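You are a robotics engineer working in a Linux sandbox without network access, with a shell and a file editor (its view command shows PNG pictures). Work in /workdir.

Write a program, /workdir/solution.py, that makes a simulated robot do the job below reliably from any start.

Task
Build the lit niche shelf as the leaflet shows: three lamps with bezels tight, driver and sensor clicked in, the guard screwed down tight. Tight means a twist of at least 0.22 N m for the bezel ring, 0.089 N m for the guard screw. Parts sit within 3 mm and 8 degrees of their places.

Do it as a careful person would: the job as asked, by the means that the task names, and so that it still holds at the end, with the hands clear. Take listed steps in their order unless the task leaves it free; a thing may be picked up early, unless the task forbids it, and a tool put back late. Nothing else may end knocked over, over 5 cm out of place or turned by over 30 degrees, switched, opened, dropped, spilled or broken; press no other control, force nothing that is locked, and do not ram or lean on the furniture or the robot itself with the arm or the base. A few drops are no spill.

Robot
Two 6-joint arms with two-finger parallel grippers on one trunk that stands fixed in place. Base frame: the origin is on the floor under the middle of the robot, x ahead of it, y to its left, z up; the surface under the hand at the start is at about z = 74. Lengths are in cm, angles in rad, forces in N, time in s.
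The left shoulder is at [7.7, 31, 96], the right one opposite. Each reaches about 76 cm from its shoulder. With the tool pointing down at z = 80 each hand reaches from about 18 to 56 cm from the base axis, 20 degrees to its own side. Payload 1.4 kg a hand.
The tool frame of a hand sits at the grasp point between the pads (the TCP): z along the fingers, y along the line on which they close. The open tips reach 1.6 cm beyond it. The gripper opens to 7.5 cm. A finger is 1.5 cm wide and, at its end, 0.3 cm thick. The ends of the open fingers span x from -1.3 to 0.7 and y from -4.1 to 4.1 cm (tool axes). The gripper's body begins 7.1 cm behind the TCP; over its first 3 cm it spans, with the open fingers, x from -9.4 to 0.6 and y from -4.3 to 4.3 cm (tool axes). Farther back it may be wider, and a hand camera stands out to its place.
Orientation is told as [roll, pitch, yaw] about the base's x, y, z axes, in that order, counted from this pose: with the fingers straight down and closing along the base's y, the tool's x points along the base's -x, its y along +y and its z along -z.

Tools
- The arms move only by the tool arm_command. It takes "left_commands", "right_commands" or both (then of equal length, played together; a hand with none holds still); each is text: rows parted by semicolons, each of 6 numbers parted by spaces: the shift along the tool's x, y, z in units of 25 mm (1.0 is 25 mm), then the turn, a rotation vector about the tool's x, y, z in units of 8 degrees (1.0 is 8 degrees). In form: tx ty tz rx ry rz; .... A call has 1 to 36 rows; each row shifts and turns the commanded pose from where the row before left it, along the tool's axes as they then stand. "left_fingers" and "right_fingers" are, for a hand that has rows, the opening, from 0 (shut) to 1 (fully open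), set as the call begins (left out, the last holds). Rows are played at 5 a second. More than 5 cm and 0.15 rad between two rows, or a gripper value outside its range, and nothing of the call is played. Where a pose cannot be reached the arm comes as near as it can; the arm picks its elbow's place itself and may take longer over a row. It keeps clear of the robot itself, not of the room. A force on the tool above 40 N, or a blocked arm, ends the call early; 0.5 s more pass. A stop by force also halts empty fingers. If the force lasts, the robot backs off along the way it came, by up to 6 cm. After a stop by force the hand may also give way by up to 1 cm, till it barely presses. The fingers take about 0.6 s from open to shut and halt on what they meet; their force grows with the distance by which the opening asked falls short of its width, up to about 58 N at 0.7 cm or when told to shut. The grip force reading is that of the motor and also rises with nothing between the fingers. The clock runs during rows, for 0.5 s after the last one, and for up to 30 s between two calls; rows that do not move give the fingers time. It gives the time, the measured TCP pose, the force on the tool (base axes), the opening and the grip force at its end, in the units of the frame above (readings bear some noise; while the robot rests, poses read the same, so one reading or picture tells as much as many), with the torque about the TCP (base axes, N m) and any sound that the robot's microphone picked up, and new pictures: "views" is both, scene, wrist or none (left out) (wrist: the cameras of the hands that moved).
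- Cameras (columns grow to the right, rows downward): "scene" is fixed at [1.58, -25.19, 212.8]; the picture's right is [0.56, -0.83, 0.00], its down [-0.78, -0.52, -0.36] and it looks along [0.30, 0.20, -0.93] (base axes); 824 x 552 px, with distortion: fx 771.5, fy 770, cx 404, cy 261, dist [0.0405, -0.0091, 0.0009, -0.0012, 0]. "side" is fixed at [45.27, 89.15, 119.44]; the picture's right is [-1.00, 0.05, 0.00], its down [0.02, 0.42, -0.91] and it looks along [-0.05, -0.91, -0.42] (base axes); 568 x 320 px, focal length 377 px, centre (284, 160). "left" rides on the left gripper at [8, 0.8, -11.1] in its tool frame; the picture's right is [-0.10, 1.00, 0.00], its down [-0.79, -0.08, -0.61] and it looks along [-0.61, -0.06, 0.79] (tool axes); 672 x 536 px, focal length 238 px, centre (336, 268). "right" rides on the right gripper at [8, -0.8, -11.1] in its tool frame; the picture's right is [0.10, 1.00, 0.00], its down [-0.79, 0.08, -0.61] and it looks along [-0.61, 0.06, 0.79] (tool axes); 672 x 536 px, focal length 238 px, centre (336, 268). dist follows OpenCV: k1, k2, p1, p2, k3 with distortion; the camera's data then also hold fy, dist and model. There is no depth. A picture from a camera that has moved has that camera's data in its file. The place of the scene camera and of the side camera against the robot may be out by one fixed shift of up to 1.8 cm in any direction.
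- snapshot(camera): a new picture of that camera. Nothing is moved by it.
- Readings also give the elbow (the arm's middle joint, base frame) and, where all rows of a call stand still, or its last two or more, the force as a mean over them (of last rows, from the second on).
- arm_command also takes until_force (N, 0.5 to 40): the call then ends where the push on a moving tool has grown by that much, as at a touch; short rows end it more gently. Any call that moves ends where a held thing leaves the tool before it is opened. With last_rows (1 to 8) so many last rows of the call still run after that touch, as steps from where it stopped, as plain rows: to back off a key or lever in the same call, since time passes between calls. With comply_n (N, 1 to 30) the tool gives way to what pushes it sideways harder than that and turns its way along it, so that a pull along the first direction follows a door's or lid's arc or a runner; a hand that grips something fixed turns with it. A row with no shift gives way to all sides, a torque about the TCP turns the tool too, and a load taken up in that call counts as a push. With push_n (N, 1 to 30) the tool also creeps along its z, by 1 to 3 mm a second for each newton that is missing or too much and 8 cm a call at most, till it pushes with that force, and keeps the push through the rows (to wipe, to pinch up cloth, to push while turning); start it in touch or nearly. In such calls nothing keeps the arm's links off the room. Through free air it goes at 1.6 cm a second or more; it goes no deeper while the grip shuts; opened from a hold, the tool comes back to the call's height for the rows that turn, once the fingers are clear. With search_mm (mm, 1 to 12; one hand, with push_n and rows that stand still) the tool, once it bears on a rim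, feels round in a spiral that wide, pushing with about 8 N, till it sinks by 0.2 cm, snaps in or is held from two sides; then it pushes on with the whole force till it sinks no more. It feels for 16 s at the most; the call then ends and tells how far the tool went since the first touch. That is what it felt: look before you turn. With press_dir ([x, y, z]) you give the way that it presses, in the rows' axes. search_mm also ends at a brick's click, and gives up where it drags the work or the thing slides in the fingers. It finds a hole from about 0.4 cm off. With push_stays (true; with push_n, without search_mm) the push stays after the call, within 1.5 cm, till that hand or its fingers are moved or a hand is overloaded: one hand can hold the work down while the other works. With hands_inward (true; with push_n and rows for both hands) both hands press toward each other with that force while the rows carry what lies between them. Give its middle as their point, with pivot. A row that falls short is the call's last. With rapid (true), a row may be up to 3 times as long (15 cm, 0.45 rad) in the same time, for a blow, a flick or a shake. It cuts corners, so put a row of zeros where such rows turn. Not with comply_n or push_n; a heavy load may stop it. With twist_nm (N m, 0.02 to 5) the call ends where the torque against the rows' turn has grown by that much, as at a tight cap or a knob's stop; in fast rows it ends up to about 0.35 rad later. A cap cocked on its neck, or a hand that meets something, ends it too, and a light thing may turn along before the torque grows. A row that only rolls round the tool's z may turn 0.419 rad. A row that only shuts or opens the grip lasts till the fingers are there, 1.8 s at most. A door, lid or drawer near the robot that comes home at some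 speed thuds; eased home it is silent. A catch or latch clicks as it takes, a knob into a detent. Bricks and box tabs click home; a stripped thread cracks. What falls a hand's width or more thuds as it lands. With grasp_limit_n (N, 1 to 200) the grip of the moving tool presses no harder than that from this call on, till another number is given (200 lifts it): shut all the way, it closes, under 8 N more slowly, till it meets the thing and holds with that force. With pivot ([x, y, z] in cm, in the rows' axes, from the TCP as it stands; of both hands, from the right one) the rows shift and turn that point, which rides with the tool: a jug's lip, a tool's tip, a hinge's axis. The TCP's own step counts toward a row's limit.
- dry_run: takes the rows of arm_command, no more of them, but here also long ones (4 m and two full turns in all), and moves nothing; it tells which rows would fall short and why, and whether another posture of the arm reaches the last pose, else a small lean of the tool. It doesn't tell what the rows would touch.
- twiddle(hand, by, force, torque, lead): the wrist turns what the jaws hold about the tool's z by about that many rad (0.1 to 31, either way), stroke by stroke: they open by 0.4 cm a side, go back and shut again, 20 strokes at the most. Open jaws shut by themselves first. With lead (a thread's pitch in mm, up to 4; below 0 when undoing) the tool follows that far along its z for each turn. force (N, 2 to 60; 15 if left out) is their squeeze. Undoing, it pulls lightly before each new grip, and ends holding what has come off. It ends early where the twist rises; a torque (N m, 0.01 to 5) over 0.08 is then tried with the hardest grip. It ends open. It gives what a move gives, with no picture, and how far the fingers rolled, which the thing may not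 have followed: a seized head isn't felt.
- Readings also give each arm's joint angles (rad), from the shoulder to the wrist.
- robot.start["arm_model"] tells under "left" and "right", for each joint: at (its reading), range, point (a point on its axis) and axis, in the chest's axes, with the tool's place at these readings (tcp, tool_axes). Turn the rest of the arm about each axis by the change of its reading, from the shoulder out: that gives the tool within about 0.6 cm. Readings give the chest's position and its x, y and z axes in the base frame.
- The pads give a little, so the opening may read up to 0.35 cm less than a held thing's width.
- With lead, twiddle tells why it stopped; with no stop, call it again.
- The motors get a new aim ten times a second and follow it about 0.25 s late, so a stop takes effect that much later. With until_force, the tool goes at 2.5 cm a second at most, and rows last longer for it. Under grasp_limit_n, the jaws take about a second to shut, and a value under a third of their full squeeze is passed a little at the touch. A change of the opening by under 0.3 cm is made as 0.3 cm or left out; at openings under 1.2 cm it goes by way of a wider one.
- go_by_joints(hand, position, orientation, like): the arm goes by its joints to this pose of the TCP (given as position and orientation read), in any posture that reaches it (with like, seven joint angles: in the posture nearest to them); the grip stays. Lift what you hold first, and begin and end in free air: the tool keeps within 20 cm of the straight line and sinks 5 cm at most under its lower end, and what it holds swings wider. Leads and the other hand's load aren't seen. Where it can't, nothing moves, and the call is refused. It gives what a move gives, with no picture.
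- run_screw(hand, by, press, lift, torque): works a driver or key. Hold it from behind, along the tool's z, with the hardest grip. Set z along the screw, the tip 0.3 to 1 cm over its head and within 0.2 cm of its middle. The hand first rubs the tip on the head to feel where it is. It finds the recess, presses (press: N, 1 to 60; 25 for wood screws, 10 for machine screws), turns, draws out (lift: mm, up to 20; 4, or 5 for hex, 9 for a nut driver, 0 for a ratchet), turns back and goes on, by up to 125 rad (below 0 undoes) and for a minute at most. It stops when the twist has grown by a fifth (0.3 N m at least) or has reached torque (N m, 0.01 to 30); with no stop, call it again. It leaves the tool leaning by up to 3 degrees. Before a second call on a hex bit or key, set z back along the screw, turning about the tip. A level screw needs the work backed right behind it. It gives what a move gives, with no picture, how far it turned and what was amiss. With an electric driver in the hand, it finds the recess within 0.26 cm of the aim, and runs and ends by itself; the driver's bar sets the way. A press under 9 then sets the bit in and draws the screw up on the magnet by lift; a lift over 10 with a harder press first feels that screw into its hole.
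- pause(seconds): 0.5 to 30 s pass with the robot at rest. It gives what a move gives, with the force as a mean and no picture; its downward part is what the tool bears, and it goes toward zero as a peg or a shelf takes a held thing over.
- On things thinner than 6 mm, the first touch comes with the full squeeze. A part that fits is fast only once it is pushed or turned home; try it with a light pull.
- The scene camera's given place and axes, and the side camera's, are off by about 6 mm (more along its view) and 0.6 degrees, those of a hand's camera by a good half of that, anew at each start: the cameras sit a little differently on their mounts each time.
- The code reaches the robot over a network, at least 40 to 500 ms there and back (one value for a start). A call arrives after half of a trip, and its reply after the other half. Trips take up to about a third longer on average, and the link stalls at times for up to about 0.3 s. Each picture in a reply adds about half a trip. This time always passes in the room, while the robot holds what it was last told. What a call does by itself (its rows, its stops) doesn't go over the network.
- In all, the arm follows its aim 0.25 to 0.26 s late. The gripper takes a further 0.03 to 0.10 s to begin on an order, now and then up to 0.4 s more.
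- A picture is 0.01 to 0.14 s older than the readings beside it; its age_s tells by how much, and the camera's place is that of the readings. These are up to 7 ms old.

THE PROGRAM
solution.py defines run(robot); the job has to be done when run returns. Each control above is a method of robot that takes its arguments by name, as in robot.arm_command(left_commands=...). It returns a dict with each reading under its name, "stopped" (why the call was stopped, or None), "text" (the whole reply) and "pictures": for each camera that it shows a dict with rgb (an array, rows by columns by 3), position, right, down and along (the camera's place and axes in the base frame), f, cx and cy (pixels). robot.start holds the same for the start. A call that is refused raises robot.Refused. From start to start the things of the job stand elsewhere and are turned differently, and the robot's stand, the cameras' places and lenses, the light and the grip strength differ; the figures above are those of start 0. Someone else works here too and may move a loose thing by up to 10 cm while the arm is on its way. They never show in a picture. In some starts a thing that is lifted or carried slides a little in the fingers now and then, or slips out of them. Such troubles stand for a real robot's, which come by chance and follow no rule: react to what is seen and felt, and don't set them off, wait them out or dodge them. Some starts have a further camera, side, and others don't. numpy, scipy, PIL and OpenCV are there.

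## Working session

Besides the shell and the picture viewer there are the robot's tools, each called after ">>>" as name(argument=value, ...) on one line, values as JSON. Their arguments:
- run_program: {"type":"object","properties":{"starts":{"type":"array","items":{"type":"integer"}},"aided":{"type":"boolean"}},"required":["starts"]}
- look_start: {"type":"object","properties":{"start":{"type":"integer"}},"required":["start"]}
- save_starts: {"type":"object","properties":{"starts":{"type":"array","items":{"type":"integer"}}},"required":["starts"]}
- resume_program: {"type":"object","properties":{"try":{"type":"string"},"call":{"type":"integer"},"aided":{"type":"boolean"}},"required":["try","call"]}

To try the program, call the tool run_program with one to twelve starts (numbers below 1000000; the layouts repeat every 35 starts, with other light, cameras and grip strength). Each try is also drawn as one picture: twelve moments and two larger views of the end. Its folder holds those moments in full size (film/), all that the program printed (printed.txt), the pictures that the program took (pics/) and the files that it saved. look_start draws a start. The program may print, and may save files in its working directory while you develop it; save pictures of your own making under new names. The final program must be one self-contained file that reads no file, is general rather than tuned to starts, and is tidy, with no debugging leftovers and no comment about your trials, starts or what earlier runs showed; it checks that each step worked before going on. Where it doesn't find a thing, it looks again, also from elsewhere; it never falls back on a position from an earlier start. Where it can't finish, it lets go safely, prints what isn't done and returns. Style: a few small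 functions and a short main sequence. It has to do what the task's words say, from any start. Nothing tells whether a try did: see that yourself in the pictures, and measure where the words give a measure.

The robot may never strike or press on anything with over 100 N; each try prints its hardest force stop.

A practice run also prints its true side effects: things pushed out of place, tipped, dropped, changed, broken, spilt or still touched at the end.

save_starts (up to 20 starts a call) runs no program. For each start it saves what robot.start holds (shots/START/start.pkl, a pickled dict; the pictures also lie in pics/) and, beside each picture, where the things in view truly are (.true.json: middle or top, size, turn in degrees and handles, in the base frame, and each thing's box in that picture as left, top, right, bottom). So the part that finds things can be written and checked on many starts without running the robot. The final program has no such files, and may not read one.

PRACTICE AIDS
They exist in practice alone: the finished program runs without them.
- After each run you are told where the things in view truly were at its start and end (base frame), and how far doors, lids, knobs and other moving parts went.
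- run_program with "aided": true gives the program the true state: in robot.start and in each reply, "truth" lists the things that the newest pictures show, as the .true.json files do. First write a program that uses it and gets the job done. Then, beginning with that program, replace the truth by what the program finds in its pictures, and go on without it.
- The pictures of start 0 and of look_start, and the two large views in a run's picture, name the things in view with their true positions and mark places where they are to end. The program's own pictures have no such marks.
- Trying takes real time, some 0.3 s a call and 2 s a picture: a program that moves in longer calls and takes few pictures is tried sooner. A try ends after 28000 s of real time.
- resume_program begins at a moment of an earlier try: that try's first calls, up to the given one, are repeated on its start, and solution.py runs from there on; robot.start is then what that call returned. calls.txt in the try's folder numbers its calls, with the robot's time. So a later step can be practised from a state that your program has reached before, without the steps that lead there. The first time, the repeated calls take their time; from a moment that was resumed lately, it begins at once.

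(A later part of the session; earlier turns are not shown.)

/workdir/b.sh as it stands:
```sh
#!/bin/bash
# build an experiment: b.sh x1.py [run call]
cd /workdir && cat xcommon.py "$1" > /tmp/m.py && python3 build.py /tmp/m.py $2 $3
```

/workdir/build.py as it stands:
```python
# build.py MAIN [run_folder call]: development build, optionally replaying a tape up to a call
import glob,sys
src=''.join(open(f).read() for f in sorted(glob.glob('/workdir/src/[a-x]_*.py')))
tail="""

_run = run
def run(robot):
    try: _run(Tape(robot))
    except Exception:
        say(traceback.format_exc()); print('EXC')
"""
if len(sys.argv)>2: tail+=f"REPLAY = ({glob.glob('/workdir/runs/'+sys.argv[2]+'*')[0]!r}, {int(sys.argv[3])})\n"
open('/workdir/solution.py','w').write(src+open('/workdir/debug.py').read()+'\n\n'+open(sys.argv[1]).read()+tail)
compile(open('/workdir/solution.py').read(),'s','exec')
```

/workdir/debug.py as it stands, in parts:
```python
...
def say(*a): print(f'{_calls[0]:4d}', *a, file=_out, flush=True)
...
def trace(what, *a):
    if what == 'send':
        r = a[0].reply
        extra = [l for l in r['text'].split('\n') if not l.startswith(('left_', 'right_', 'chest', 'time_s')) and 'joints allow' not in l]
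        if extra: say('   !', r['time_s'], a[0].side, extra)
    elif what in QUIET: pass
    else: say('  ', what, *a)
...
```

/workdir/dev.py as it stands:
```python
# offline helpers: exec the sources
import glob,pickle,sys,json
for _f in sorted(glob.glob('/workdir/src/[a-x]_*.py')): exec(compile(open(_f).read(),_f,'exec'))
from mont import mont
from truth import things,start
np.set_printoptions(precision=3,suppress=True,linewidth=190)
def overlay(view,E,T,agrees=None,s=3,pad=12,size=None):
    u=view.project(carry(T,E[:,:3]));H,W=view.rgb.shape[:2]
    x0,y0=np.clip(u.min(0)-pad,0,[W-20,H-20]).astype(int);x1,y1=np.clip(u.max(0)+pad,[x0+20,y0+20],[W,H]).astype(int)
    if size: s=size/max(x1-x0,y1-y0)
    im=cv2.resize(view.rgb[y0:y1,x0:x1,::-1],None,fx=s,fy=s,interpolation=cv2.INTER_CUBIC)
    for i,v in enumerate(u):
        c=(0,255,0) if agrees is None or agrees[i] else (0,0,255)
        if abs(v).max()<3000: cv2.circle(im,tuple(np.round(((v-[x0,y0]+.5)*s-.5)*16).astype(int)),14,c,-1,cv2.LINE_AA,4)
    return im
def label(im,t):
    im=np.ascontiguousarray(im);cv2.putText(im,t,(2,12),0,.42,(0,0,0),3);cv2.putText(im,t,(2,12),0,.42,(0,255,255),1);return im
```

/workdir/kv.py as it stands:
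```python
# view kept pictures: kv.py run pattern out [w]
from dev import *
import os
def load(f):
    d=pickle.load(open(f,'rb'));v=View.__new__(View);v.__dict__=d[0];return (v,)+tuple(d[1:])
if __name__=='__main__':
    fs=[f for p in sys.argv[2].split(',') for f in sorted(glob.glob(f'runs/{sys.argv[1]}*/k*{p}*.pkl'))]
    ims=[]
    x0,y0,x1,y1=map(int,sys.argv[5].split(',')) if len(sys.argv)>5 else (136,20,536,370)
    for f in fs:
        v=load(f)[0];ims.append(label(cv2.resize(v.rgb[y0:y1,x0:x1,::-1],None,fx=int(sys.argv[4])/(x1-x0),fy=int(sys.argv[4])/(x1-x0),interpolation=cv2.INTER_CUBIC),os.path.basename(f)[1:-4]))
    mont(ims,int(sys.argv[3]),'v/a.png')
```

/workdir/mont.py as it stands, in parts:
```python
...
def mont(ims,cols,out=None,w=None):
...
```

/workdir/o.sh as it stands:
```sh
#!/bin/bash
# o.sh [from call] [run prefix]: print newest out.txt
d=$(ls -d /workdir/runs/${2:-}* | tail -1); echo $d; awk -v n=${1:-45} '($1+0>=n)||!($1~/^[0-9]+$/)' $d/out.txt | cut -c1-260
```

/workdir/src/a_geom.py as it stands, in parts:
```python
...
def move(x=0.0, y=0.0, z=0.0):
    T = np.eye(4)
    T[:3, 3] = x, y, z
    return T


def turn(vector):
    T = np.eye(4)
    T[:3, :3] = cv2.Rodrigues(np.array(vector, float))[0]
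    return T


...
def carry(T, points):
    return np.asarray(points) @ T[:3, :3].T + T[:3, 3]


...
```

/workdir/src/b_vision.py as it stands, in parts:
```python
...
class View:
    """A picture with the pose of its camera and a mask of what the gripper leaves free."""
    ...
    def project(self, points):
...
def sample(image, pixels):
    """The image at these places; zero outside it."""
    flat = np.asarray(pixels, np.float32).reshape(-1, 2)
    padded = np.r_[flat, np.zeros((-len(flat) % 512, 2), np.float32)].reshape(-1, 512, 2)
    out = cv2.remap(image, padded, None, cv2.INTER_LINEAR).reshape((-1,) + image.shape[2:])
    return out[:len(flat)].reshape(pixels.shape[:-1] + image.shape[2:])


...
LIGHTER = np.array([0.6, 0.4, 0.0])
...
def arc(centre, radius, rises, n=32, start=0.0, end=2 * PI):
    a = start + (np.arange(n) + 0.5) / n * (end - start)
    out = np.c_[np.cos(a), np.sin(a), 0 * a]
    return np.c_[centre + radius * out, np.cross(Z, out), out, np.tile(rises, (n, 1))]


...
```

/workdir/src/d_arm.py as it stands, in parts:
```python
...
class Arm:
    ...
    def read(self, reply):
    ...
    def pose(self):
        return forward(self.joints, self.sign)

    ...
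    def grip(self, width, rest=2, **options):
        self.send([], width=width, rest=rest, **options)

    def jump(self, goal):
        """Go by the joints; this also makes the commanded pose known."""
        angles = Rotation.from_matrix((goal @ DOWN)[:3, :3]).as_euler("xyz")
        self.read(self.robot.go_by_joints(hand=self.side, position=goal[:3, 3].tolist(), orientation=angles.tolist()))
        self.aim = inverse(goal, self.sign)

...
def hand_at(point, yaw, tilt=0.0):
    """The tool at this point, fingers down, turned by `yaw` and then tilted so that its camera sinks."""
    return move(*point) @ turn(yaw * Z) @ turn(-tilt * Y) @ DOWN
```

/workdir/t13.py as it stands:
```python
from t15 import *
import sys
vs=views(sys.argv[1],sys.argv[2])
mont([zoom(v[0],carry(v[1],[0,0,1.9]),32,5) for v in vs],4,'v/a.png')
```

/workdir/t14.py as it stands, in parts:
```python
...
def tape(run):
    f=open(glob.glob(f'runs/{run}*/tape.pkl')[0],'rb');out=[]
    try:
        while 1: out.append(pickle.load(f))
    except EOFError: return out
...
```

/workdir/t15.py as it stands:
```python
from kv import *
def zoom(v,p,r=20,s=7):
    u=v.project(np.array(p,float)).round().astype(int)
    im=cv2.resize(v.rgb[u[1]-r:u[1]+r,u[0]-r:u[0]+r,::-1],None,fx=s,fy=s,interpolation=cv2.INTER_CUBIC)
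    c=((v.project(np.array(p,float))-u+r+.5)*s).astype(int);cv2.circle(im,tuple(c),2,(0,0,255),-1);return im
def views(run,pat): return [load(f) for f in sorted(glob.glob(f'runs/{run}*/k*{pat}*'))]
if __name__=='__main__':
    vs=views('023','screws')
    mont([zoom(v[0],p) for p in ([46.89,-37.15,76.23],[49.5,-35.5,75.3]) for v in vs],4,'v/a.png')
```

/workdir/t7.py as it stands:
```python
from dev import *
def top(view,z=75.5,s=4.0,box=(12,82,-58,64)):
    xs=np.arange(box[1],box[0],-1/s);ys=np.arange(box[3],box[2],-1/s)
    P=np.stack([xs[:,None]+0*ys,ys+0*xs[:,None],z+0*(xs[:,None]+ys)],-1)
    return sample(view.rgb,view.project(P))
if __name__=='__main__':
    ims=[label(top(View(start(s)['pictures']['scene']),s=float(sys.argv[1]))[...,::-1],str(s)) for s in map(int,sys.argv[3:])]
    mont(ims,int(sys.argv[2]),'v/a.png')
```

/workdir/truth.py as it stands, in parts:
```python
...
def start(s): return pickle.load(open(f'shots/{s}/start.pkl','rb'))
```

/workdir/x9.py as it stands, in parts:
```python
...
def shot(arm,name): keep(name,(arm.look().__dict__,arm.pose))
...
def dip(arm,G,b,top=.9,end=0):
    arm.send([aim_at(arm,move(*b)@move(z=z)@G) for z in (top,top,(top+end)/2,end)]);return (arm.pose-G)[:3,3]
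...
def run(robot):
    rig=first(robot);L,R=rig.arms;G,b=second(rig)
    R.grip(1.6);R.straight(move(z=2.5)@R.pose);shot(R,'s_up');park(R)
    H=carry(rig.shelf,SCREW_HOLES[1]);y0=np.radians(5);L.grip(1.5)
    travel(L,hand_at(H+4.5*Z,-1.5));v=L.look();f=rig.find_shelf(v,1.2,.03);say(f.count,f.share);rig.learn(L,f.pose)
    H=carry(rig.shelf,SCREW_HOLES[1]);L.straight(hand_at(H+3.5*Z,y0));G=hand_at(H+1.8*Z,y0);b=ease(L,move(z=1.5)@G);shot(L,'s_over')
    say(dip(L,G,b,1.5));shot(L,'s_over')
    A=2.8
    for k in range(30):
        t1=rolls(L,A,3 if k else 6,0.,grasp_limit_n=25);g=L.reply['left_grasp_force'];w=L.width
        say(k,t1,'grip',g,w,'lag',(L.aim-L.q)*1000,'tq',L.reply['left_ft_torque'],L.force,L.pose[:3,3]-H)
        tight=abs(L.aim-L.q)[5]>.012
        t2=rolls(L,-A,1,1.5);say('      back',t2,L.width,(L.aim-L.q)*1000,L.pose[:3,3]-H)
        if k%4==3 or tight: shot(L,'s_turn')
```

```bash
cd /workdir; ./o.sh 163; python3 t13.py 027 _s_
```

```text
/workdir/runs/027_start16
 173 184 0.7104247104247104
 175 ease [ 0.   -0.09  0.14]
 176 ease [-0.   -0.05 -0.15]
 177 ease [-0.03 -0.03 -0.17]
 179 [ 0.14 -0.17  0.2 ]
 181 0 4.100000000000023 grip 39.5 0.78 lag [  1.56  -5.68   4.9  -15.57   7.62  -7.01] tq [-0.11, 0.04, 0.01] [ 1.6 -1.4 -0.1] [ 0.02 -0.06  2.03]
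 182       back 2.3999999999999773 1.48 [-3.07 -4.73  7.74 -9.89  2.94  0.85] [-0.19 -0.05  1.85]
 183 1 3.1999999999999886 grip 35.8 0.78 lag [ 4.03 -6.41  1.11 -4.88  1.52 -9.75] tq [-0.07, -0.04, 0.07] [ 2.9 -4.5  0.3] [ 0.22 -0.01  1.95]
 184       back 2.5 1.48 [  0.84  -9.24  16.2  -11.43   6.29   0.62] [ 0.03 -0.12  1.85]
 185 2 3.0 grip 24.1 0.82 lag [ -1.6   -7.09   4.42  -9.27   2.17 -19.32] tq [-0.03, 0.09, 0.12] [ 4.2 -5.  -0.4] [ 0.03 -0.14  1.99]
 186       back 2.6000000000000227 1.48 [-2.3  -0.2   0.98  2.99  1.35 -2.57] [-0.04 -0.13  1.85]
 188 3 3.5 grip 22.0 0.82 lag [ -0.69  -6.35   1.38  -7.32   3.17 -14.41] tq [-0.04, 0.05, 0.06] [ 2.  -2.9 -0.4] [ 0.03 -0.1   1.95]
 189       back 2.599999999999966 1.48 [ -3.95  -9.46  15.84 -16.6    3.94  -1.96] [-0.19 -0.13  1.84]
 191 4 3.400000000000034 grip 22.1 0.82 lag [  1.1  -10.64   7.88 -12.48   1.7  -10.5 ] tq [-0.14, -0.08, 0.09] [ 2.4 -2.   0.3] [ 0.13 -0.09  1.93]
 192       back 2.599999999999966 1.52 [ 0.66 -2.66  6.46 -3.46  3.77 -0.61] [ 0.02 -0.07  1.88]
 193 5 3.1000000000000227 grip 40.9 0.78 lag [  1.48  -8.87   4.49 -10.36   5.82 -14.15] tq [-0.11, -0.11, 0.16] [-2.1  2.7  0.6] [ 0.06 -0.06  1.91]
 194       back 2.3999999999999773 1.48 [-1.16  1.28 -1.57 -3.68  2.71 -1.3 ] [-0.19  0.05  1.88]
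 196 6 3.5 grip 24.5 0.82 lag [ 4.28 -8.72  3.99 -9.65  1.86 -7.35] tq [-0.1, -0.04, 0.08] [-1.1  1.7 -0.3] [0.2  0.02 1.92]
 197       back 2.5 1.48 [-0.31 -2.22  1.52 -6.1   4.35  1.57] [-0.19  0.07  1.82]
 198 7 3.2000000000000455 grip 39.5 0.78 lag [  2.01  -6.15   0.77  -4.29  -0.47 -14.77] tq [-0.06, 0.06, 0.04] [ 3.1 -3.7  0.5] [ 0.18 -0.03  1.96]
 199       back 2.5 1.48 [-0.14 -2.18  5.52  0.31  1.38  0.59] [ 0.07 -0.1   1.87]
 201 8 3.6999999999999886 grip 37.9 0.78 lag [ -0.08  -6.96   2.65  -9.02   4.   -16.76] tq [-0.18, 0.01, 0.06] [ 1.9 -2.1 -0.9] [ 0.03 -0.07  1.95]
 202       back 2.3000000000000114 1.48 [-2.57 -3.85  6.34 -8.66  2.18 -0.66] [-0.17 -0.03  1.85]
 204 9 3.599999999999966 grip 37.8 0.78 lag [  4.28  -9.86   7.8  -12.48   3.84 -11.35] tq [0.03, 0.03, 0.11] [ 3.8 -3.1 -0.3] [ 0.2  -0.02  1.95]
 205       back 2.5 1.48 [ 3.15 -0.97  2.47 -2.03  3.14  1.92] [0.04 0.07 1.87]
 206 10 3.0 grip 24.0 0.82 lag [  2.73  -8.92   7.63 -15.76   6.48  -9.81] tq [-0.05, -0.02, 0.07] [ 2.8 -3.5  0.5] [ 0.09 -0.04  1.97]
 207       back 2.6000000000000227 1.48 [-0.79 -4.26  7.65 -3.34  0.96  1.02] [ 0.02 -0.08  1.84]
 208 11 3.099999999999966 grip 22.1 0.82 lag [ 0.29 -5.49  1.81 -9.29  6.13 -9.42] tq [-0.06, 0.05, 0.02] [0.9 0.2 0.8] [ 0.01 -0.1   1.98]
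 209       back 2.5 1.48 [ 0.81 -3.48  6.68 -4.31  2.47 -2.4 ] [ 0.02 -0.04  1.86]
 211 12 3.400000000000034 grip 39.7 0.78 lag [  4.84  -6.6    3.32 -10.69   5.97  -8.83] tq [-0.05, -0.11, 0.05] [ 1.7 -3.7  0.1] [0.16 0.02 1.97]
 212       back 2.5 1.48 [-1.23 -2.7   5.53 -5.02 -2.4  -3.31] [-0.02 -0.01  1.85]
 213 13 3.1999999999999886 grip 35.4 0.78 lag [  2.33 -12.96  14.14 -20.82   5.04 -15.1 ] tq [-0.09, 0.01, 0.13] [ 3.6 -4.  -0.6] [ 0.12 -0.07  1.96]
 214       back 2.6999999999999886 1.48 [-2.63 -2.29  3.46 -8.81  3.7   3.29] [-0.25  0.02  1.86]
 216 14 3.900000000000034 grip 37.9 0.78 lag [  0.82  -7.39   1.14  -5.82   2.18 -15.9 ] tq [-0.07, 0.06, 0.11] [-0.3  1.6 -0.2] [ 0.09 -0.05  1.91]
 217       back 2.2999999999999545 1.48 [ 2.92 -6.22 11.68 -4.72  1.62  2.69] [ 0.18 -0.03  1.85]
 219 15 3.8000000000000114 grip 36.7 0.74 lag [  3.26  -5.71   6.14 -15.01   3.84 -10.37] tq [-0.01, 0.13, 0.06] [ 3.4 -3.5  0.5] [ 0.15 -0.01  2.07]
 220       back 2.6000000000000227 1.52 [-1.08 -3.75  8.15 -7.31 -1.63 -1.16] [-0.01 -0.02  1.87]
 222 16 3.599999999999966 grip 37.8 0.74 lag [ -0.18  -8.29   8.27 -17.95   8.34 -18.68] tq [-0.04, 0.03, 0.05] [ 1.2 -3.8  1.4] [-0.05 -0.09  2.  ]
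 223       back 2.3000000000000114 1.56 [ 2.42 -3.66  7.44 -4.48  3.16  6.19] [0.07 0.02 1.87]
 225 17 3.6000000000000227 grip 34.8 0.78 lag [ -0.95  -5.43   0.88  -8.71   4.   -18.63] tq [-0.06, -0.01, 0.11] [ 0.5 -1.6  0.6] [-0.02 -0.06  1.97]
 226       back 2.599999999999966 1.48 [ 0.53 -1.18  3.83  4.24 -2.43  0.3 ] [ 0.17 -0.07  1.85]
 228 18 3.5 grip 36.0 0.74 lag [  0.06  -5.1    4.51 -17.61   8.31 -13.43] tq [-0.07, 0.05, 0.08] [ 2.2 -1.7 -0.5] [-0.08 -0.04  2.04]
 229       back 2.400000000000034 1.52 [ 1.19 -4.55  7.55 -7.49  6.29  0.97] [-0.06 -0.01  1.85]
 231 19 3.3999999999999773 grip 38.7 0.78 lag [  2.84  -6.54   2.74 -10.78   5.82 -17.8 ] tq [-0.04, 0.04, 0.15] [ 2.4 -3.1 -0.3] [0.07 0.02 1.96]
 232       back 2.6000000000000227 1.48 [ 0.47 -4.43  9.53 -4.26  0.18 -2.72] [ 0.1  -0.08  1.87]
 234 20 3.499999999999943 grip 37.9 0.78 lag [  4.48  -8.11   5.88 -14.75   7.49 -15.06] tq [0.05, 0.01, 0.14] [ 4.8 -4.8 -0.5] [0.1  0.04 1.96]
 235       back 2.6000000000000227 1.48 [-4.75 -0.43  3.01  1.37 -5.05 -2.87] [-0.02 -0.14  1.86]
 237 21 3.3999999999999773 grip 38.2 0.78 lag [ -2.49  -7.9    4.72 -14.78   8.34 -18.98] tq [-0.03, 0.02, 0.16] [-3.3  2.1  0.7] [-0.15 -0.11  1.94]
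 238       back 2.6000000000000227 1.48 [ 1.08 -2.36  4.54 -1.09  4.42 -0.22] [ 0.02 -0.06  1.85]
 240 22 3.6000000000000227 grip 24.1 0.78 lag [ -0.11  -7.48   5.35 -13.54   5.67 -15.7 ] tq [-0.04, 0.02, 0.09] [ 2.2 -2.3  0.4] [-0.   -0.08  1.98]
 241       back 2.2999999999999545 1.48 [ 0.53 -6.87 10.97 -8.79  3.48  0.38] [-0.01 -0.04  1.82]
 243 23 3.400000000000091 grip 23.1 0.78 lag [  0.39  -2.72  -4.07  -2.96   6.59 -15.45] tq [-0.05, 0.05, 0.06] [ 1.6 -3.6  0.2] [-0.01 -0.06  1.96]
 244       back 2.599999999999909 1.48 [ 0.42 -1.37  4.53 -1.06  0.09  1.21] [ 0.06 -0.03  1.88]
 246 24 3.5 grip 23.4 0.78 lag [  3.36  -7.75   6.18 -16.54   7.32 -12.13] tq [0.05, 0.01, 0.07] [ 3.  -4.8  0.3] [0.06 0.02 1.98]
 247       back 2.400000000000091 1.48 [-1.24 -4.65 11.25 -3.46 -5.68 -1.34] [ 0.17 -0.1   1.87]
 249 25 3.599999999999909 grip 22.2 0.74 lag [ -0.44  -4.93   2.91 -11.81  -1.1   -9.07] tq [0.04, 0.12, 0.07] [ 2.3 -4.7 -0.1] [ 0.08 -0.05  2.05]
 250       back 2.6000000000000227 1.44 [-1.15 -3.08  5.17 -9.73  2.29  0.8 ] [-0.17  0.05  1.86]
 251 26 3.300000000000068 grip 38.5 0.78 lag [  4.95  -7.15   3.81 -11.42   5.82 -13.68] tq [0.13, 0.05, 0.13] [ 3.5 -4.7  0.4] [0.15 0.05 1.96]
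 252       back 2.7999999999999545 1.48 [-1.24 -2.04  5.6  -2.93 -2.64 -3.36] [ 0.03 -0.05  1.87]
 254 27 3.3999999999999773 grip 24.2 0.82 lag [  0.48  -9.53   8.41 -16.93   7.32 -13.02] tq [-0.06, 0.06, 0.1] [ 1.1 -1.9 -0.3] [-0.   -0.09  1.96]
 255       back 2.5 1.48 [-1.42 -1.9   4.45 -3.33 -1.1  -0.56] [-0.03 -0.03  1.86]
 257 28 3.6000000000000227 grip 23.9 0.82 lag [ -0.88  -9.03   7.16 -15.65   5.37 -18.39] tq [-0.08, -0.05, 0.1] [ 2.5 -3.   0.8] [-0.03 -0.08  1.96]
 258       back 2.8999999999999773 1.48 [ 1.14 -3.97  9.51 -1.45 -2.21 -0.06] [ 0.2  -0.07  1.87]
 260 29 3.800000000000068 grip 36.4 0.78 lag [ -0.05  -5.25  -2.78  -4.32   4.15 -16.77] tq [-0.05, 0.0, 0.12] [-3.4  5.  -0.4] [-0.01 -0.02  1.9 ]
 261       back 2.5 1.48 [-0.7  -5.03 11.09 -4.83 -1.97  1.15] [ 0.11 -0.09  1.87]
```

```bash
cd /workdir && cat > t13.py <<'E'
from t15 import *
import sys
vs=views(sys.argv[1],sys.argv[2])[::int(sys.argv[3]) if len(sys.argv)>3 else 1]
mont([zoom(v[0],carry(v[1],[0,0,1.7]),30,4) for v in vs],6,'v/a.png')
E
python3 t13.py 027 _s_ 2
```

```text
(no output)
```

View /workdir/v/a.png

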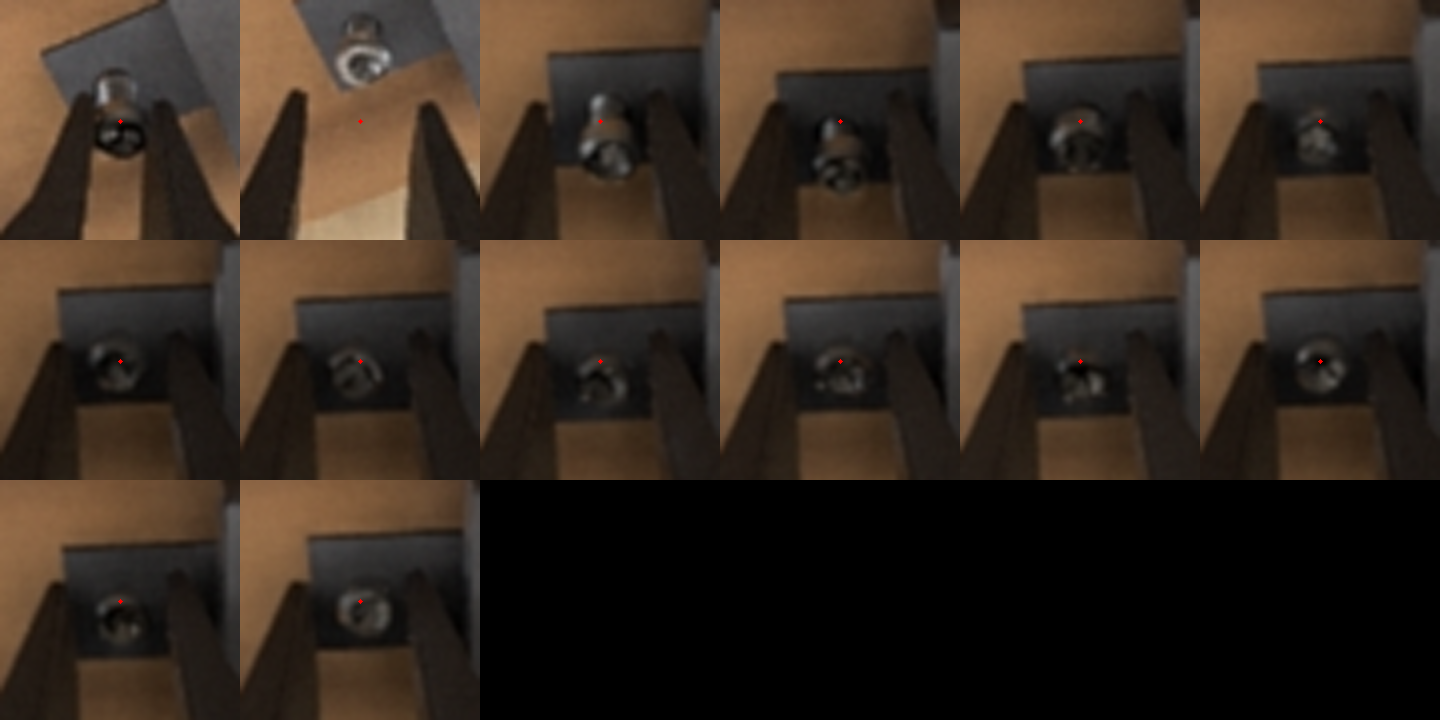

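```bash
cd /workdir
python3 - <<'E'
s=open('/workdir/x9.py').read()
s=s.replace("for k in range(30):","for k in range(18):")
s+='''    def slow(angle,step,wait=0,rest=0,**o):
        n=int(abs(angle)/step+.5);q=L.q;rows=['0 0 0 0 0 0']*wait+[f'0 0 0 0 0 {angle/n/np.radians(8):.5f}']*n+['0 0 0 0 0 0']*rest
        L.read(robot.arm_command(left_commands=';'.join(rows),**o));trace('send',L);r=L.reply
        say('slow',angle,o,'went',round((L.q-q)[5],3),'tq',r['left_ft_torque'],'grip',r['left_grasp_force'],L.width,r['stopped'],L.pose[:3,3]-H)
    def again():
        L.grip(1.5);L.jump(move(z=2)@hand_at(H+1.8*Z,-.4));dip(L,hand_at(H+1.8*Z,-.4),b,1.5)
    again()
    slow(.4,.05);slow(.4,.05);slow(-.4,.05);slow(-.4,.05)
    for N in (15,25,40,200):
        slow(.3,.05,7,left_fingers=0.,grasp_limit_n=N);slow(.3,.05);slow(.3,.05);slow(.3,.15,rest=3);slow(-1.2,.3,2,left_fingers=.2)
    for tw in (.06,.1,.14,.18,.25):
        slow(1.2,.1,6,left_fingers=0.,grasp_limit_n=45,twist_nm=tw);again()
    shot(L,'s_end')
    for N in (10,15,25,40):
        slow(1.,.3);slow(-.3,.05,7,left_fingers=0.,grasp_limit_n=N);slow(-.3,.05);slow(-.4,.05);L.grip(1.5);shot(L,'s_end')
'''
open('/workdir/x10.py','w').write(s)
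E
./b.sh x10.py 027 227
```

```text
(no output)
```

>>> resume_program(try="runs/027_start16", call=227, aided=true)

```text
start 16: the program ran to its end; ended at 651 s after 72 calls; force stops 0; side effects: niche guard is still touched; picture: runs/028_start16/film.png
truly, at the start (base frame, cm): niche shelf middle [33.7, 4.5, 75.4], turned -88.0 degrees; lamp housing middle [27.3, 47.6, 76.2], turned -90.0 degrees; light module middle [38.0, 45.5, 76.1], turned 177.0 degrees; diffuser middle [52.2, 43.3, 75.1], turned -137.0 degrees; lamp housing middle [27.3, 38.7, 76.2], turned -90.0 degrees; light module middle [37.1, 38.7, 76.2], turned -90.0 degrees; diffuser middle [45.1, 38.7, 75.5], turned -90.0 degrees; lamp housing middle [27.4, 29.7, 76.2], turned -90.0 degrees; light module middle [37.1, 29.7, 76.2], turned -90.0 degrees; diffuser middle [49.3, 26.3, 75.2], turned -125.0 degrees; driver guard middle [41.2, -25.5, 75.5], turned -89.0 degrees; bezel ring middle [26.0, -17.0, 76.0], turned -90.0 degrees; bezel ring middle [26.0, -26.0, 76.0], turned -90.0 degrees; bezel ring middle [27.9, -34.4, 76.0], turned -167.0 degrees; plug-in driver middle [34.0, -20.8, 76.6], turned -90.0 degrees; touch sensor middle [41.3, -37.6, 76.0], turned -137.0 degrees
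truly, at the end (base frame, cm): niche shelf middle [28.7, 4.4, 75.4], turned -88.0 degrees; lamp housing middle [27.3, 47.6, 76.2], turned -90.0 degrees; light module middle [38.0, 45.5, 76.1], turned 177.0 degrees; diffuser middle [52.2, 43.3, 75.1], turned -137.0 degrees; lamp housing middle [27.3, 38.7, 76.2], turned -90.0 degrees; light module middle [37.1, 38.7, 76.2], turned -90.0 degrees; diffuser middle [45.1, 38.7, 75.5], turned -90.0 degrees; lamp housing middle [27.4, 29.7, 76.2], turned -90.0 degrees; light module middle [37.1, 29.7, 76.2], turned -90.0 degrees; diffuser middle [49.3, 26.3, 75.2], turned -125.0 degrees; driver guard middle [33.3, 7.8, 77.4], turned -88.0 degrees; bezel ring middle [26.0, -17.0, 76.0], turned -90.0 degrees; bezel ring middle [26.0, -26.0, 76.0], turned -90.0 degrees; bezel ring middle [27.9, -34.4, 76.0], turned -167.0 degrees; touch sensor middle [41.3, -37.6, 76.0], turned -137.0 degrees; guard screw middle [50.1, -34.7, 75.2], turned 67.0 degrees
```

```bash
cd /workdir; ./o.sh 227 | sed "s/'left_fingers'/f/;s/'grasp_limit_n'/N/"; python3 t13.py 028 _s_end
```

```text
/workdir/runs/028_start16
 231 slow 0.4 {} went -0.365 tq [0.03, -0.08, 0.03] grip 0.0 1.48 None [0.22 0.09 2.03]
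 232 slow 0.4 {} went -0.355 tq [0.02, 0.03, 0.05] grip 0.0 1.48 None [ 0.32 -0.07  1.88]
 233 slow -0.4 {} went 0.354 tq [-0.03, -0.05, -0.02] grip 0.1 1.48 None [ 0.04 -0.05  1.96]
 234 slow -0.4 {} went 0.363 tq [-0.01, 0.04, -0.03] grip 0.1 1.48 None [-0.07 -0.06  1.88]
 235 slow 0.3 {f: 0.0, N: 15} went -0.254 tq [-0.02, -0.06, 0.12] grip 36.9 0.78 None [0.   0.14 1.82]
 236 slow 0.3 {} went -0.274 tq [-0.02, -0.07, 0.11] grip 36.0 0.78 None [-0.01  0.03  1.87]
 237 slow 0.3 {} went -0.261 tq [0.01, -0.04, 0.14] grip 36.2 0.78 None [ 0.   -0.03  1.88]
 238 slow 0.3 {} went -0.28 tq [-0.05, 0.03, 0.06] grip 36.2 0.78 None [0.02 0.04 1.9 ]
 239 slow -1.2 {f: 0.2} went 1.065 tq [-0.07, -0.02, -0.07] grip 0.0 1.48 None [ 0.11 -0.06  1.81]
 240 slow 0.3 {f: 0.0, N: 25} went -0.255 tq [0.01, 0.04, 0.12] grip 23.3 0.82 None [ 0.08 -0.03  1.87]
 241 slow 0.3 {} went -0.273 tq [0.04, 0.06, -0.02] grip 23.2 0.82 None [ 0.08 -0.15  1.91]
 242 slow 0.3 {} went -0.265 tq [-0.02, 0.1, 0.13] grip 22.9 0.82 None [ 0.03 -0.17  1.93]
 243 slow 0.3 {} went -0.277 tq [-0.02, 0.02, 0.04] grip 22.5 0.82 None [ 0.04 -0.08  1.9 ]
 244 slow -1.2 {f: 0.2} went 1.076 tq [0.02, 0.06, -0.02] grip 0.1 1.48 None [ 0.04 -0.14  1.85]
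 245 slow 0.3 {f: 0.0, N: 40} went -0.253 tq [-0.1, -0.01, 0.11] grip 42.4 0.78 None [0.02 0.01 1.85]
 246 slow 0.3 {} went -0.276 tq [0.01, 0.07, 0.15] grip 42.4 0.78 None [ 0.07 -0.08  1.9 ]
 247 slow 0.3 {} went -0.269 tq [-0.02, -0.01, 0.12] grip 41.1 0.74 None [ 0.03 -0.14  1.95]
 248 slow 0.3 {} went -0.274 tq [0.03, 0.0, 0.1] grip 41.4 0.74 None [ 0.02 -0.09  1.98]
 249 slow -1.2 {f: 0.2} went 1.075 tq [0.05, -0.02, -0.07] grip 0.1 1.44 None [-0.05 -0.05  1.86]
 250 slow 0.3 {f: 0.0, N: 200} went -0.249 tq [-0.03, 0.13, 0.16] grip 51.8 0.78 None [-0.02 -0.    1.89]
 251 slow 0.3 {} went -0.281 tq [-0.05, 0.14, 0.0] grip 51.5 0.78 None [-0.01 -0.01  1.92]
 252 slow 0.3 {} went -0.263 tq [-0.02, 0.08, 0.08] grip 52.1 0.78 None [-0.03 -0.04  1.9 ]
 253 slow 0.3 {} went -0.273 tq [0.03, -0.06, 0.08] grip 52.3 0.78 None [ 0.01 -0.06  1.91]
 254 slow -1.2 {f: 0.2} went 1.064 tq [0.11, -0.01, -0.06] grip 0.1 1.48 None [-0.02 -0.08  1.85]
 255    ! 564.0 left ['stopped in row 9 (left hand): the torque grew by the amount asked; the commanded pose is now the measured one']
 255 slow 1.2 {f: 0.0, N: 45, 'twist_nm': 0.06} went -0.054 tq [-0.02, -0.02, -0.04] grip 41.9 0.78 stopped in row 9 (left hand): the torque grew by the amount asked; the commanded pose is now the measured one [ 0.03 -0.01  1.86]
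 259    ! 570.8 left ['stopped in row 8 (left hand): the torque grew by the amount asked; the commanded pose is now the measured one']
 259 slow 1.2 {f: 0.0, N: 45, 'twist_nm': 0.1} went -0.032 tq [-0.05, -0.01, -0.08] grip 42.8 0.74 stopped in row 8 (left hand): the torque grew by the amount asked; the commanded pose is now the measured one [ 0.05 -0.02  2.05]
 263 slow 1.2 {f: 0.0, N: 45, 'twist_nm': 0.14} went -1.08 tq [-0.01, -0.06, 0.07] grip 43.6 0.74 None [0.05 0.13 2.08]
 267 slow 1.2 {f: 0.0, N: 45, 'twist_nm': 0.18} went -1.076 tq [-0.02, -0.01, 0.05] grip 42.5 0.74 None [-0.03  0.02  2.09]
 271 slow 1.2 {f: 0.0, N: 45, 'twist_nm': 0.25} went -1.066 tq [-0.06, 0.0, 0.08] grip 44.1 0.74 None [ 0.04 -0.15  2.09]
 276 slow 1.0 {} went -0.9 tq [0.04, 0.01, 0.07] grip 0.2 1.56 None [ 0.24 -0.19  1.93]
 277 slow -0.3 {f: 0.0, N: 10} went 0.255 tq [-0.04, 0.0, -0.07] grip 30.6 0.78 None [-0.   -0.05  1.87]
 278 slow -0.3 {} went 0.269 tq [-0.03, -0.06, -0.04] grip 31.1 0.82 None [-0.01  0.04  1.84]
 279 slow -0.4 {} went 0.359 tq [-0.02, 0.01, -0.08] grip 30.4 0.78 None [ 0.04 -0.03  1.84]
 282 slow 1.0 {} went -0.891 tq [0.05, 0.04, 0.03] grip 0.2 1.48 None [ 0.32 -0.03  1.92]
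 283 slow -0.3 {f: 0.0, N: 15} went 0.253 tq [-0.02, -0.03, -0.13] grip 33.0 0.74 None [ 0.04 -0.07  1.95]
 284 slow -0.3 {} went 0.275 tq [-0.01, 0.01, -0.12] grip 34.0 0.78 None [ 0.02 -0.05  1.96]
 285 slow -0.4 {} went 0.364 tq [-0.08, 0.05, -0.1] grip 31.9 0.74 None [0.02 0.   1.95]
 288 slow 1.0 {} went -0.898 tq [-0.02, -0.03, 0.04] grip 0.1 1.44 None [ 0.18 -0.01  1.89]
 289 slow -0.3 {f: 0.0, N: 25} went 0.258 tq [0.03, 0.08, -0.06] grip 39.2 0.78 None [ 0.03 -0.02  1.89]
 290 slow -0.3 {} went 0.283 tq [0.05, -0.05, -0.07] grip 39.5 0.78 None [ 0.06 -0.07  1.88]
 291 slow -0.4 {} went 0.359 tq [-0.02, 0.02, -0.04] grip 40.3 0.78 None [ 0.05 -0.02  1.84]
 294 slow 1.0 {} went -0.895 tq [-0.03, 0.03, 0.05] grip 0.2 1.48 None [ 0.26 -0.1   1.94]
 295 slow -0.3 {f: 0.0, N: 40} went 0.26 tq [-0.03, 0.07, -0.08] grip 41.5 0.78 None [ 0.11 -0.11  1.91]
 296 slow -0.3 {} went 0.27 tq [0.01, 0.01, -0.02] grip 41.9 0.78 None [ 0.1  -0.06  1.88]
 297 slow -0.4 {} went 0.359 tq [-0.01, -0.01, -0.04] grip 42.0 0.78 None [ 0.17 -0.04  1.86]
```

```bash
cd /workdir && python3 - <<'E'
from t14 import *
for n,(name,a,r) in enumerate(tape('028')):
    if 222<=n<=236 and name!='snapshot': print(n,name,str({k:(v if 'commands' not in k else (len(v.split(';')),v.split(';')[-1])) for k,v in a.items()})[:130],r['time_s'],r['left_orientation'],r['left_joint angles'][-1])
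E
```

```text
222 arm_command {'left_commands': (10, '0 0 0 0 0 2.86479'), 'grasp_limit_n': 25, 'left_fingers': 0.0} 488.4 [0.002, -0.045, -2.641] -1.723
223 arm_command {'left_commands': (8, '0 0 0 0 0 -2.86479'), 'left_fingers': 0.2} 490.7 [-0.031, 0.028, 0.136] 0.86
225 arm_command {'left_commands': (10, '0 0 0 0 0 2.86479'), 'grasp_limit_n': 25, 'left_fingers': 0.0} 494.3 [0.006, -0.04, -2.642] -1.724
226 arm_command {'left_commands': (8, '0 0 0 0 0 -2.86479'), 'left_fingers': 0.2} 496.9 [-0.033, 0.019, 0.14] 0.867
228 arm_command {'left_fingers': 0.2, 'left_commands': (2, '0.00000 0.00000 0.00000 0.00000 0.00000 0.00000')} 503.0 [-0.033, 0.019, 0.14] 0.867
229 go_by_joints {'hand': 'left', 'position': [33.31755790423546, 0.33638154633141104, 80.6], 'orientation': [0.0, 0.0, -0.4000000000000001]} 504.2 [0.0, -0.002, -0.394] 0.389
230 arm_command {'left_commands': (4, '-0.00340 0.01102 0.29890 -0.00000 0.00000 -0.00000')} 505.7 [-0.033, 0.002, -0.349] 0.421
231 arm_command {'left_commands': (8, '0 0 0 0 0 0.35810')} 508.1 [-0.042, -0.007, -0.745] 0.058
232 arm_command {'left_commands': (8, '0 0 0 0 0 0.35810')} 510.5 [-0.037, -0.021, -1.138] -0.298
233 arm_command {'left_commands': (8, '0 0 0 0 0 -0.35810')} 512.8 [-0.04, -0.005, -0.749] 0.056
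234 arm_command {'left_commands': (8, '0 0 0 0 0 -0.35810')} 515.2 [-0.037, 0.007, -0.351] 0.419
235 arm_command {'left_commands': (13, '0 0 0 0 0 0.35810'), 'left_fingers': 0.0, 'grasp_limit_n': 15} 518.9 [-0.042, 0.004, -0.628] 0.164
236 arm_command {'left_commands': (6, '0 0 0 0 0 0.35810')} 520.9 [-0.044, -0.009, -0.933] -0.11
```

```bash
cd /workdir
python3 t7.py 3.2 4 0 3 7 12 19 22 24 29 33 5 9 27
```

```text
(no output)
```

View /workdir/v/a.png

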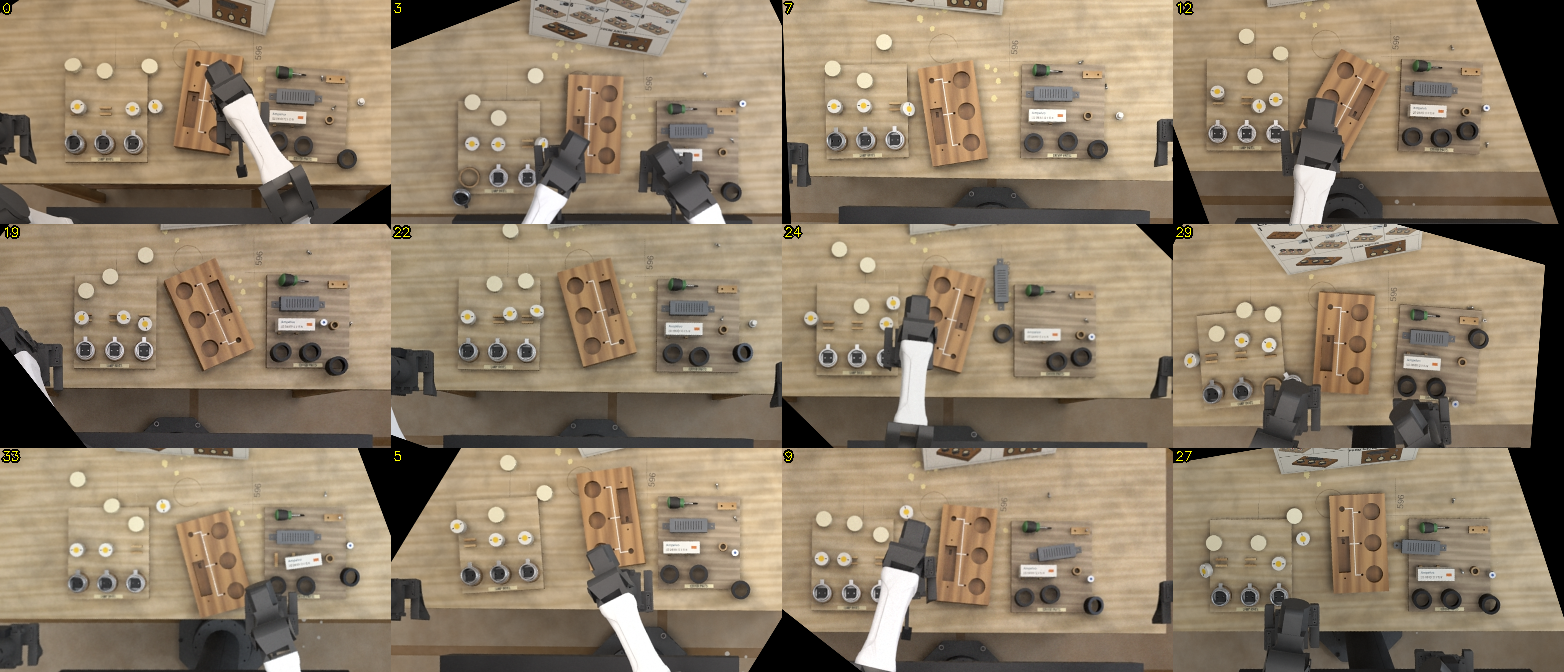

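```bash
cd /workdir && cat > t13.py <<'E'
from t7 import *
mont([top(View(start(s)['pictures']['scene']),s=9,box=(20,72,-56,58))[...,::-1] for s in (19,27)],1,'v/a.png')
E
python3 t13.py
```

```text
(no output)
```

View /workdir/v/a.png

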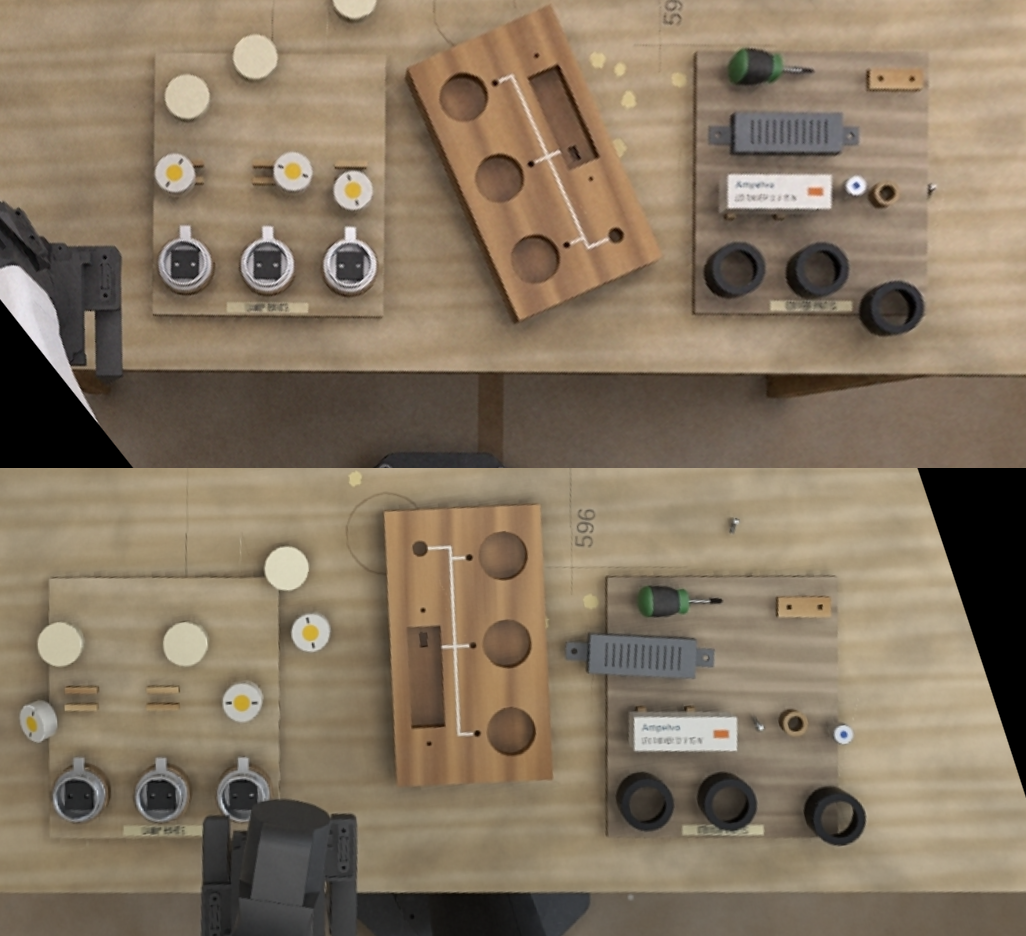

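```bash
cd /workdir && cat > t16.py <<'E'
from t7 import *
import collections
C=collections.defaultdict(list)
def tone(rgb,wood):
    l=np.log((rgb+8)/(wood+8));return np.stack([l[...,1],l[...,2]-l[...,0],l[...,1]-(l[...,0]+l[...,2])/2],-1)
for s in range(37):
    v=View(start(s)['pictures']['scene']);T=top(v,box=(35,70,-50,50)).reshape(-1,3);wood=np.median(T[T.sum(1)>0],0);C['woodrgb'].append(wood)
    tn=tone(v.image,wood);C['table'].append(np.percentile(tone(T.astype(float),wood),75,axis=0))
    ts=json.load(open(f'shots/{s}/pics/000_scene.true.json'))['things']
    off=np.median([[(t['box'][0]+t['box'][2])/2,(t['box'][1]+t['box'][3])/2]-v.project(np.array(t['centre'])) for t in ts],0)
    for t in ts:
        if t['tilt']>5: continue
        P=move(*t['centre'][:2],t['foot_top_z'][1])@turn(np.radians(t['yaw'])*Z)
        if 'housing' in t['name']: P=P@move(y=-.65)
        for r in {'lamp housing':(1,2.45),'light module':(.3,1.5),'diffuser':(1,),'bezel ring':(.3,2.45),'touch sensor':(.1,.75),'plug-in driver':(1.2,),'driver guard':(1.6,),'niche shelf':(7.5,)}[t['name']]:
            C[t['name'],r].append(np.median(sample(tn,v.project(carry(P,arc([0,0,0],r,LIGHTER)[:,:3]))+off),0))
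for k,c in C.items(): print(k,len(c),*np.percentile(c,[8,50,92],axis=0).T.round(2))
E
python3 t16.py
```

```text
Traceback (most recent call last):
  File "/workdir/t16.py", line 10, in <module>
    off=np.median([[(t['box'][0]+t['box'][2])/2,(t['box'][1]+t['box'][3])/2]-v.project(np.array(t['centre'])) for t in ts],0)
                     ~^^^^^^^
KeyError: 'box'
```

```bash
cd /workdir && head -c 700 shots/0/pics/000_scene.true.json
```

```text
{"time_s": 0.0, "things": [{"name": "niche shelf", "centre": [49.8, -0.9, 75.4], "size": [30.0, 17.0, 2.8], "yaw": -8.0, "tilt": 0, "foot_top_z": [74.0, 76.8], "box": [352, 172, 527, 343]}, {"name": "lamp housing", "centre": [37.5, 40.0, 76.2], "size": [5.8, 7.1, 2.6], "yaw": -90.0, "tilt": 0, "foot_top_z": [74.9, 77.5], "box": [211, 177, 242, 208]}, {"name": "light module", "centre": [47.8, 38.8, 76.2], "size": [4.2, 4.2, 2.4], "yaw": 115.0, "tilt": 0, "foot_top_z": [75.0, 77.4], "box": [254, 144, 277, 167]}, {"name": "diffuser", "centre": [61.2, 41.1, 75.3], "size": [4.9, 4.9, 1.2], "yaw": -63.0, "tilt": 18, "foot_top_z": [73.7, 76.9], "box": [286, 95, 310, 115]}, {"name": "lamp housing", 
```

```bash
cd /workdir && sed -i "s/\['things'\]$/['things'];ts=[t for t in ts if 'box' in t]/" t16.py && python3 t16.py
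```

```text
woodrgb 37 [151.76 172.   187.12] [133. 149. 161.] [107. 119. 132.]
table 37 [0.06 0.1  0.11] [0.04 0.07 0.1 ] [0.   0.01 0.02]
('niche shelf', 7.5) 37 [-0.38 -0.12 -0.05] [-0.28 -0.21 -0.17] [-0.03 -0.01  0.01]
('lamp housing', 1) 98 [-1.11 -0.96 -0.83] [0.31 0.34 0.36] [-0.05 -0.04 -0.03]
('lamp housing', 2.45) 98 [-0.3  -0.05  0.26] [0.27 0.3  0.34] [-0.05 -0.04 -0.03]
('light module', 0.3) 74 [0.12 0.21 0.26] [-1.   -0.81 -0.49] [0.22 0.36 0.42]
('light module', 1.5) 74 [0.26 0.34 0.4 ] [0.25 0.27 0.29] [-0.03 -0.03 -0.02]
('diffuser', 1) 88 [0.29 0.36 0.41] [0.13 0.15 0.17] [0.   0.01 0.02]
('driver guard', 1.6) 37 [-0.32 -0.25 -0.18] [0.35 0.37 0.4 ] [-0.05 -0.04 -0.03]
('bezel ring', 0.3) 86 [-1.08 -0.78 -0.58] [0.06 0.08 0.13] [-0.04 -0.03 -0.01]
('bezel ring', 2.45) 86 [-1.2  -0.82 -0.72] [0.16 0.3  0.36] [-0.06 -0.05 -0.03]
('plug-in driver', 1.2) 37 [0.29 0.38 0.46] [0.29 0.3  0.32] [-0.04 -0.03 -0.02]
('touch sensor', 0.1) 31 [-0.2   0.19  0.44] [0.31 0.45 0.76] [-0.11 -0.06 -0.04]
('touch sensor', 0.75) 31 [-0.2   0.18  0.43] [0.2  0.31 0.36] [-0.05 -0.04 -0.03]
```

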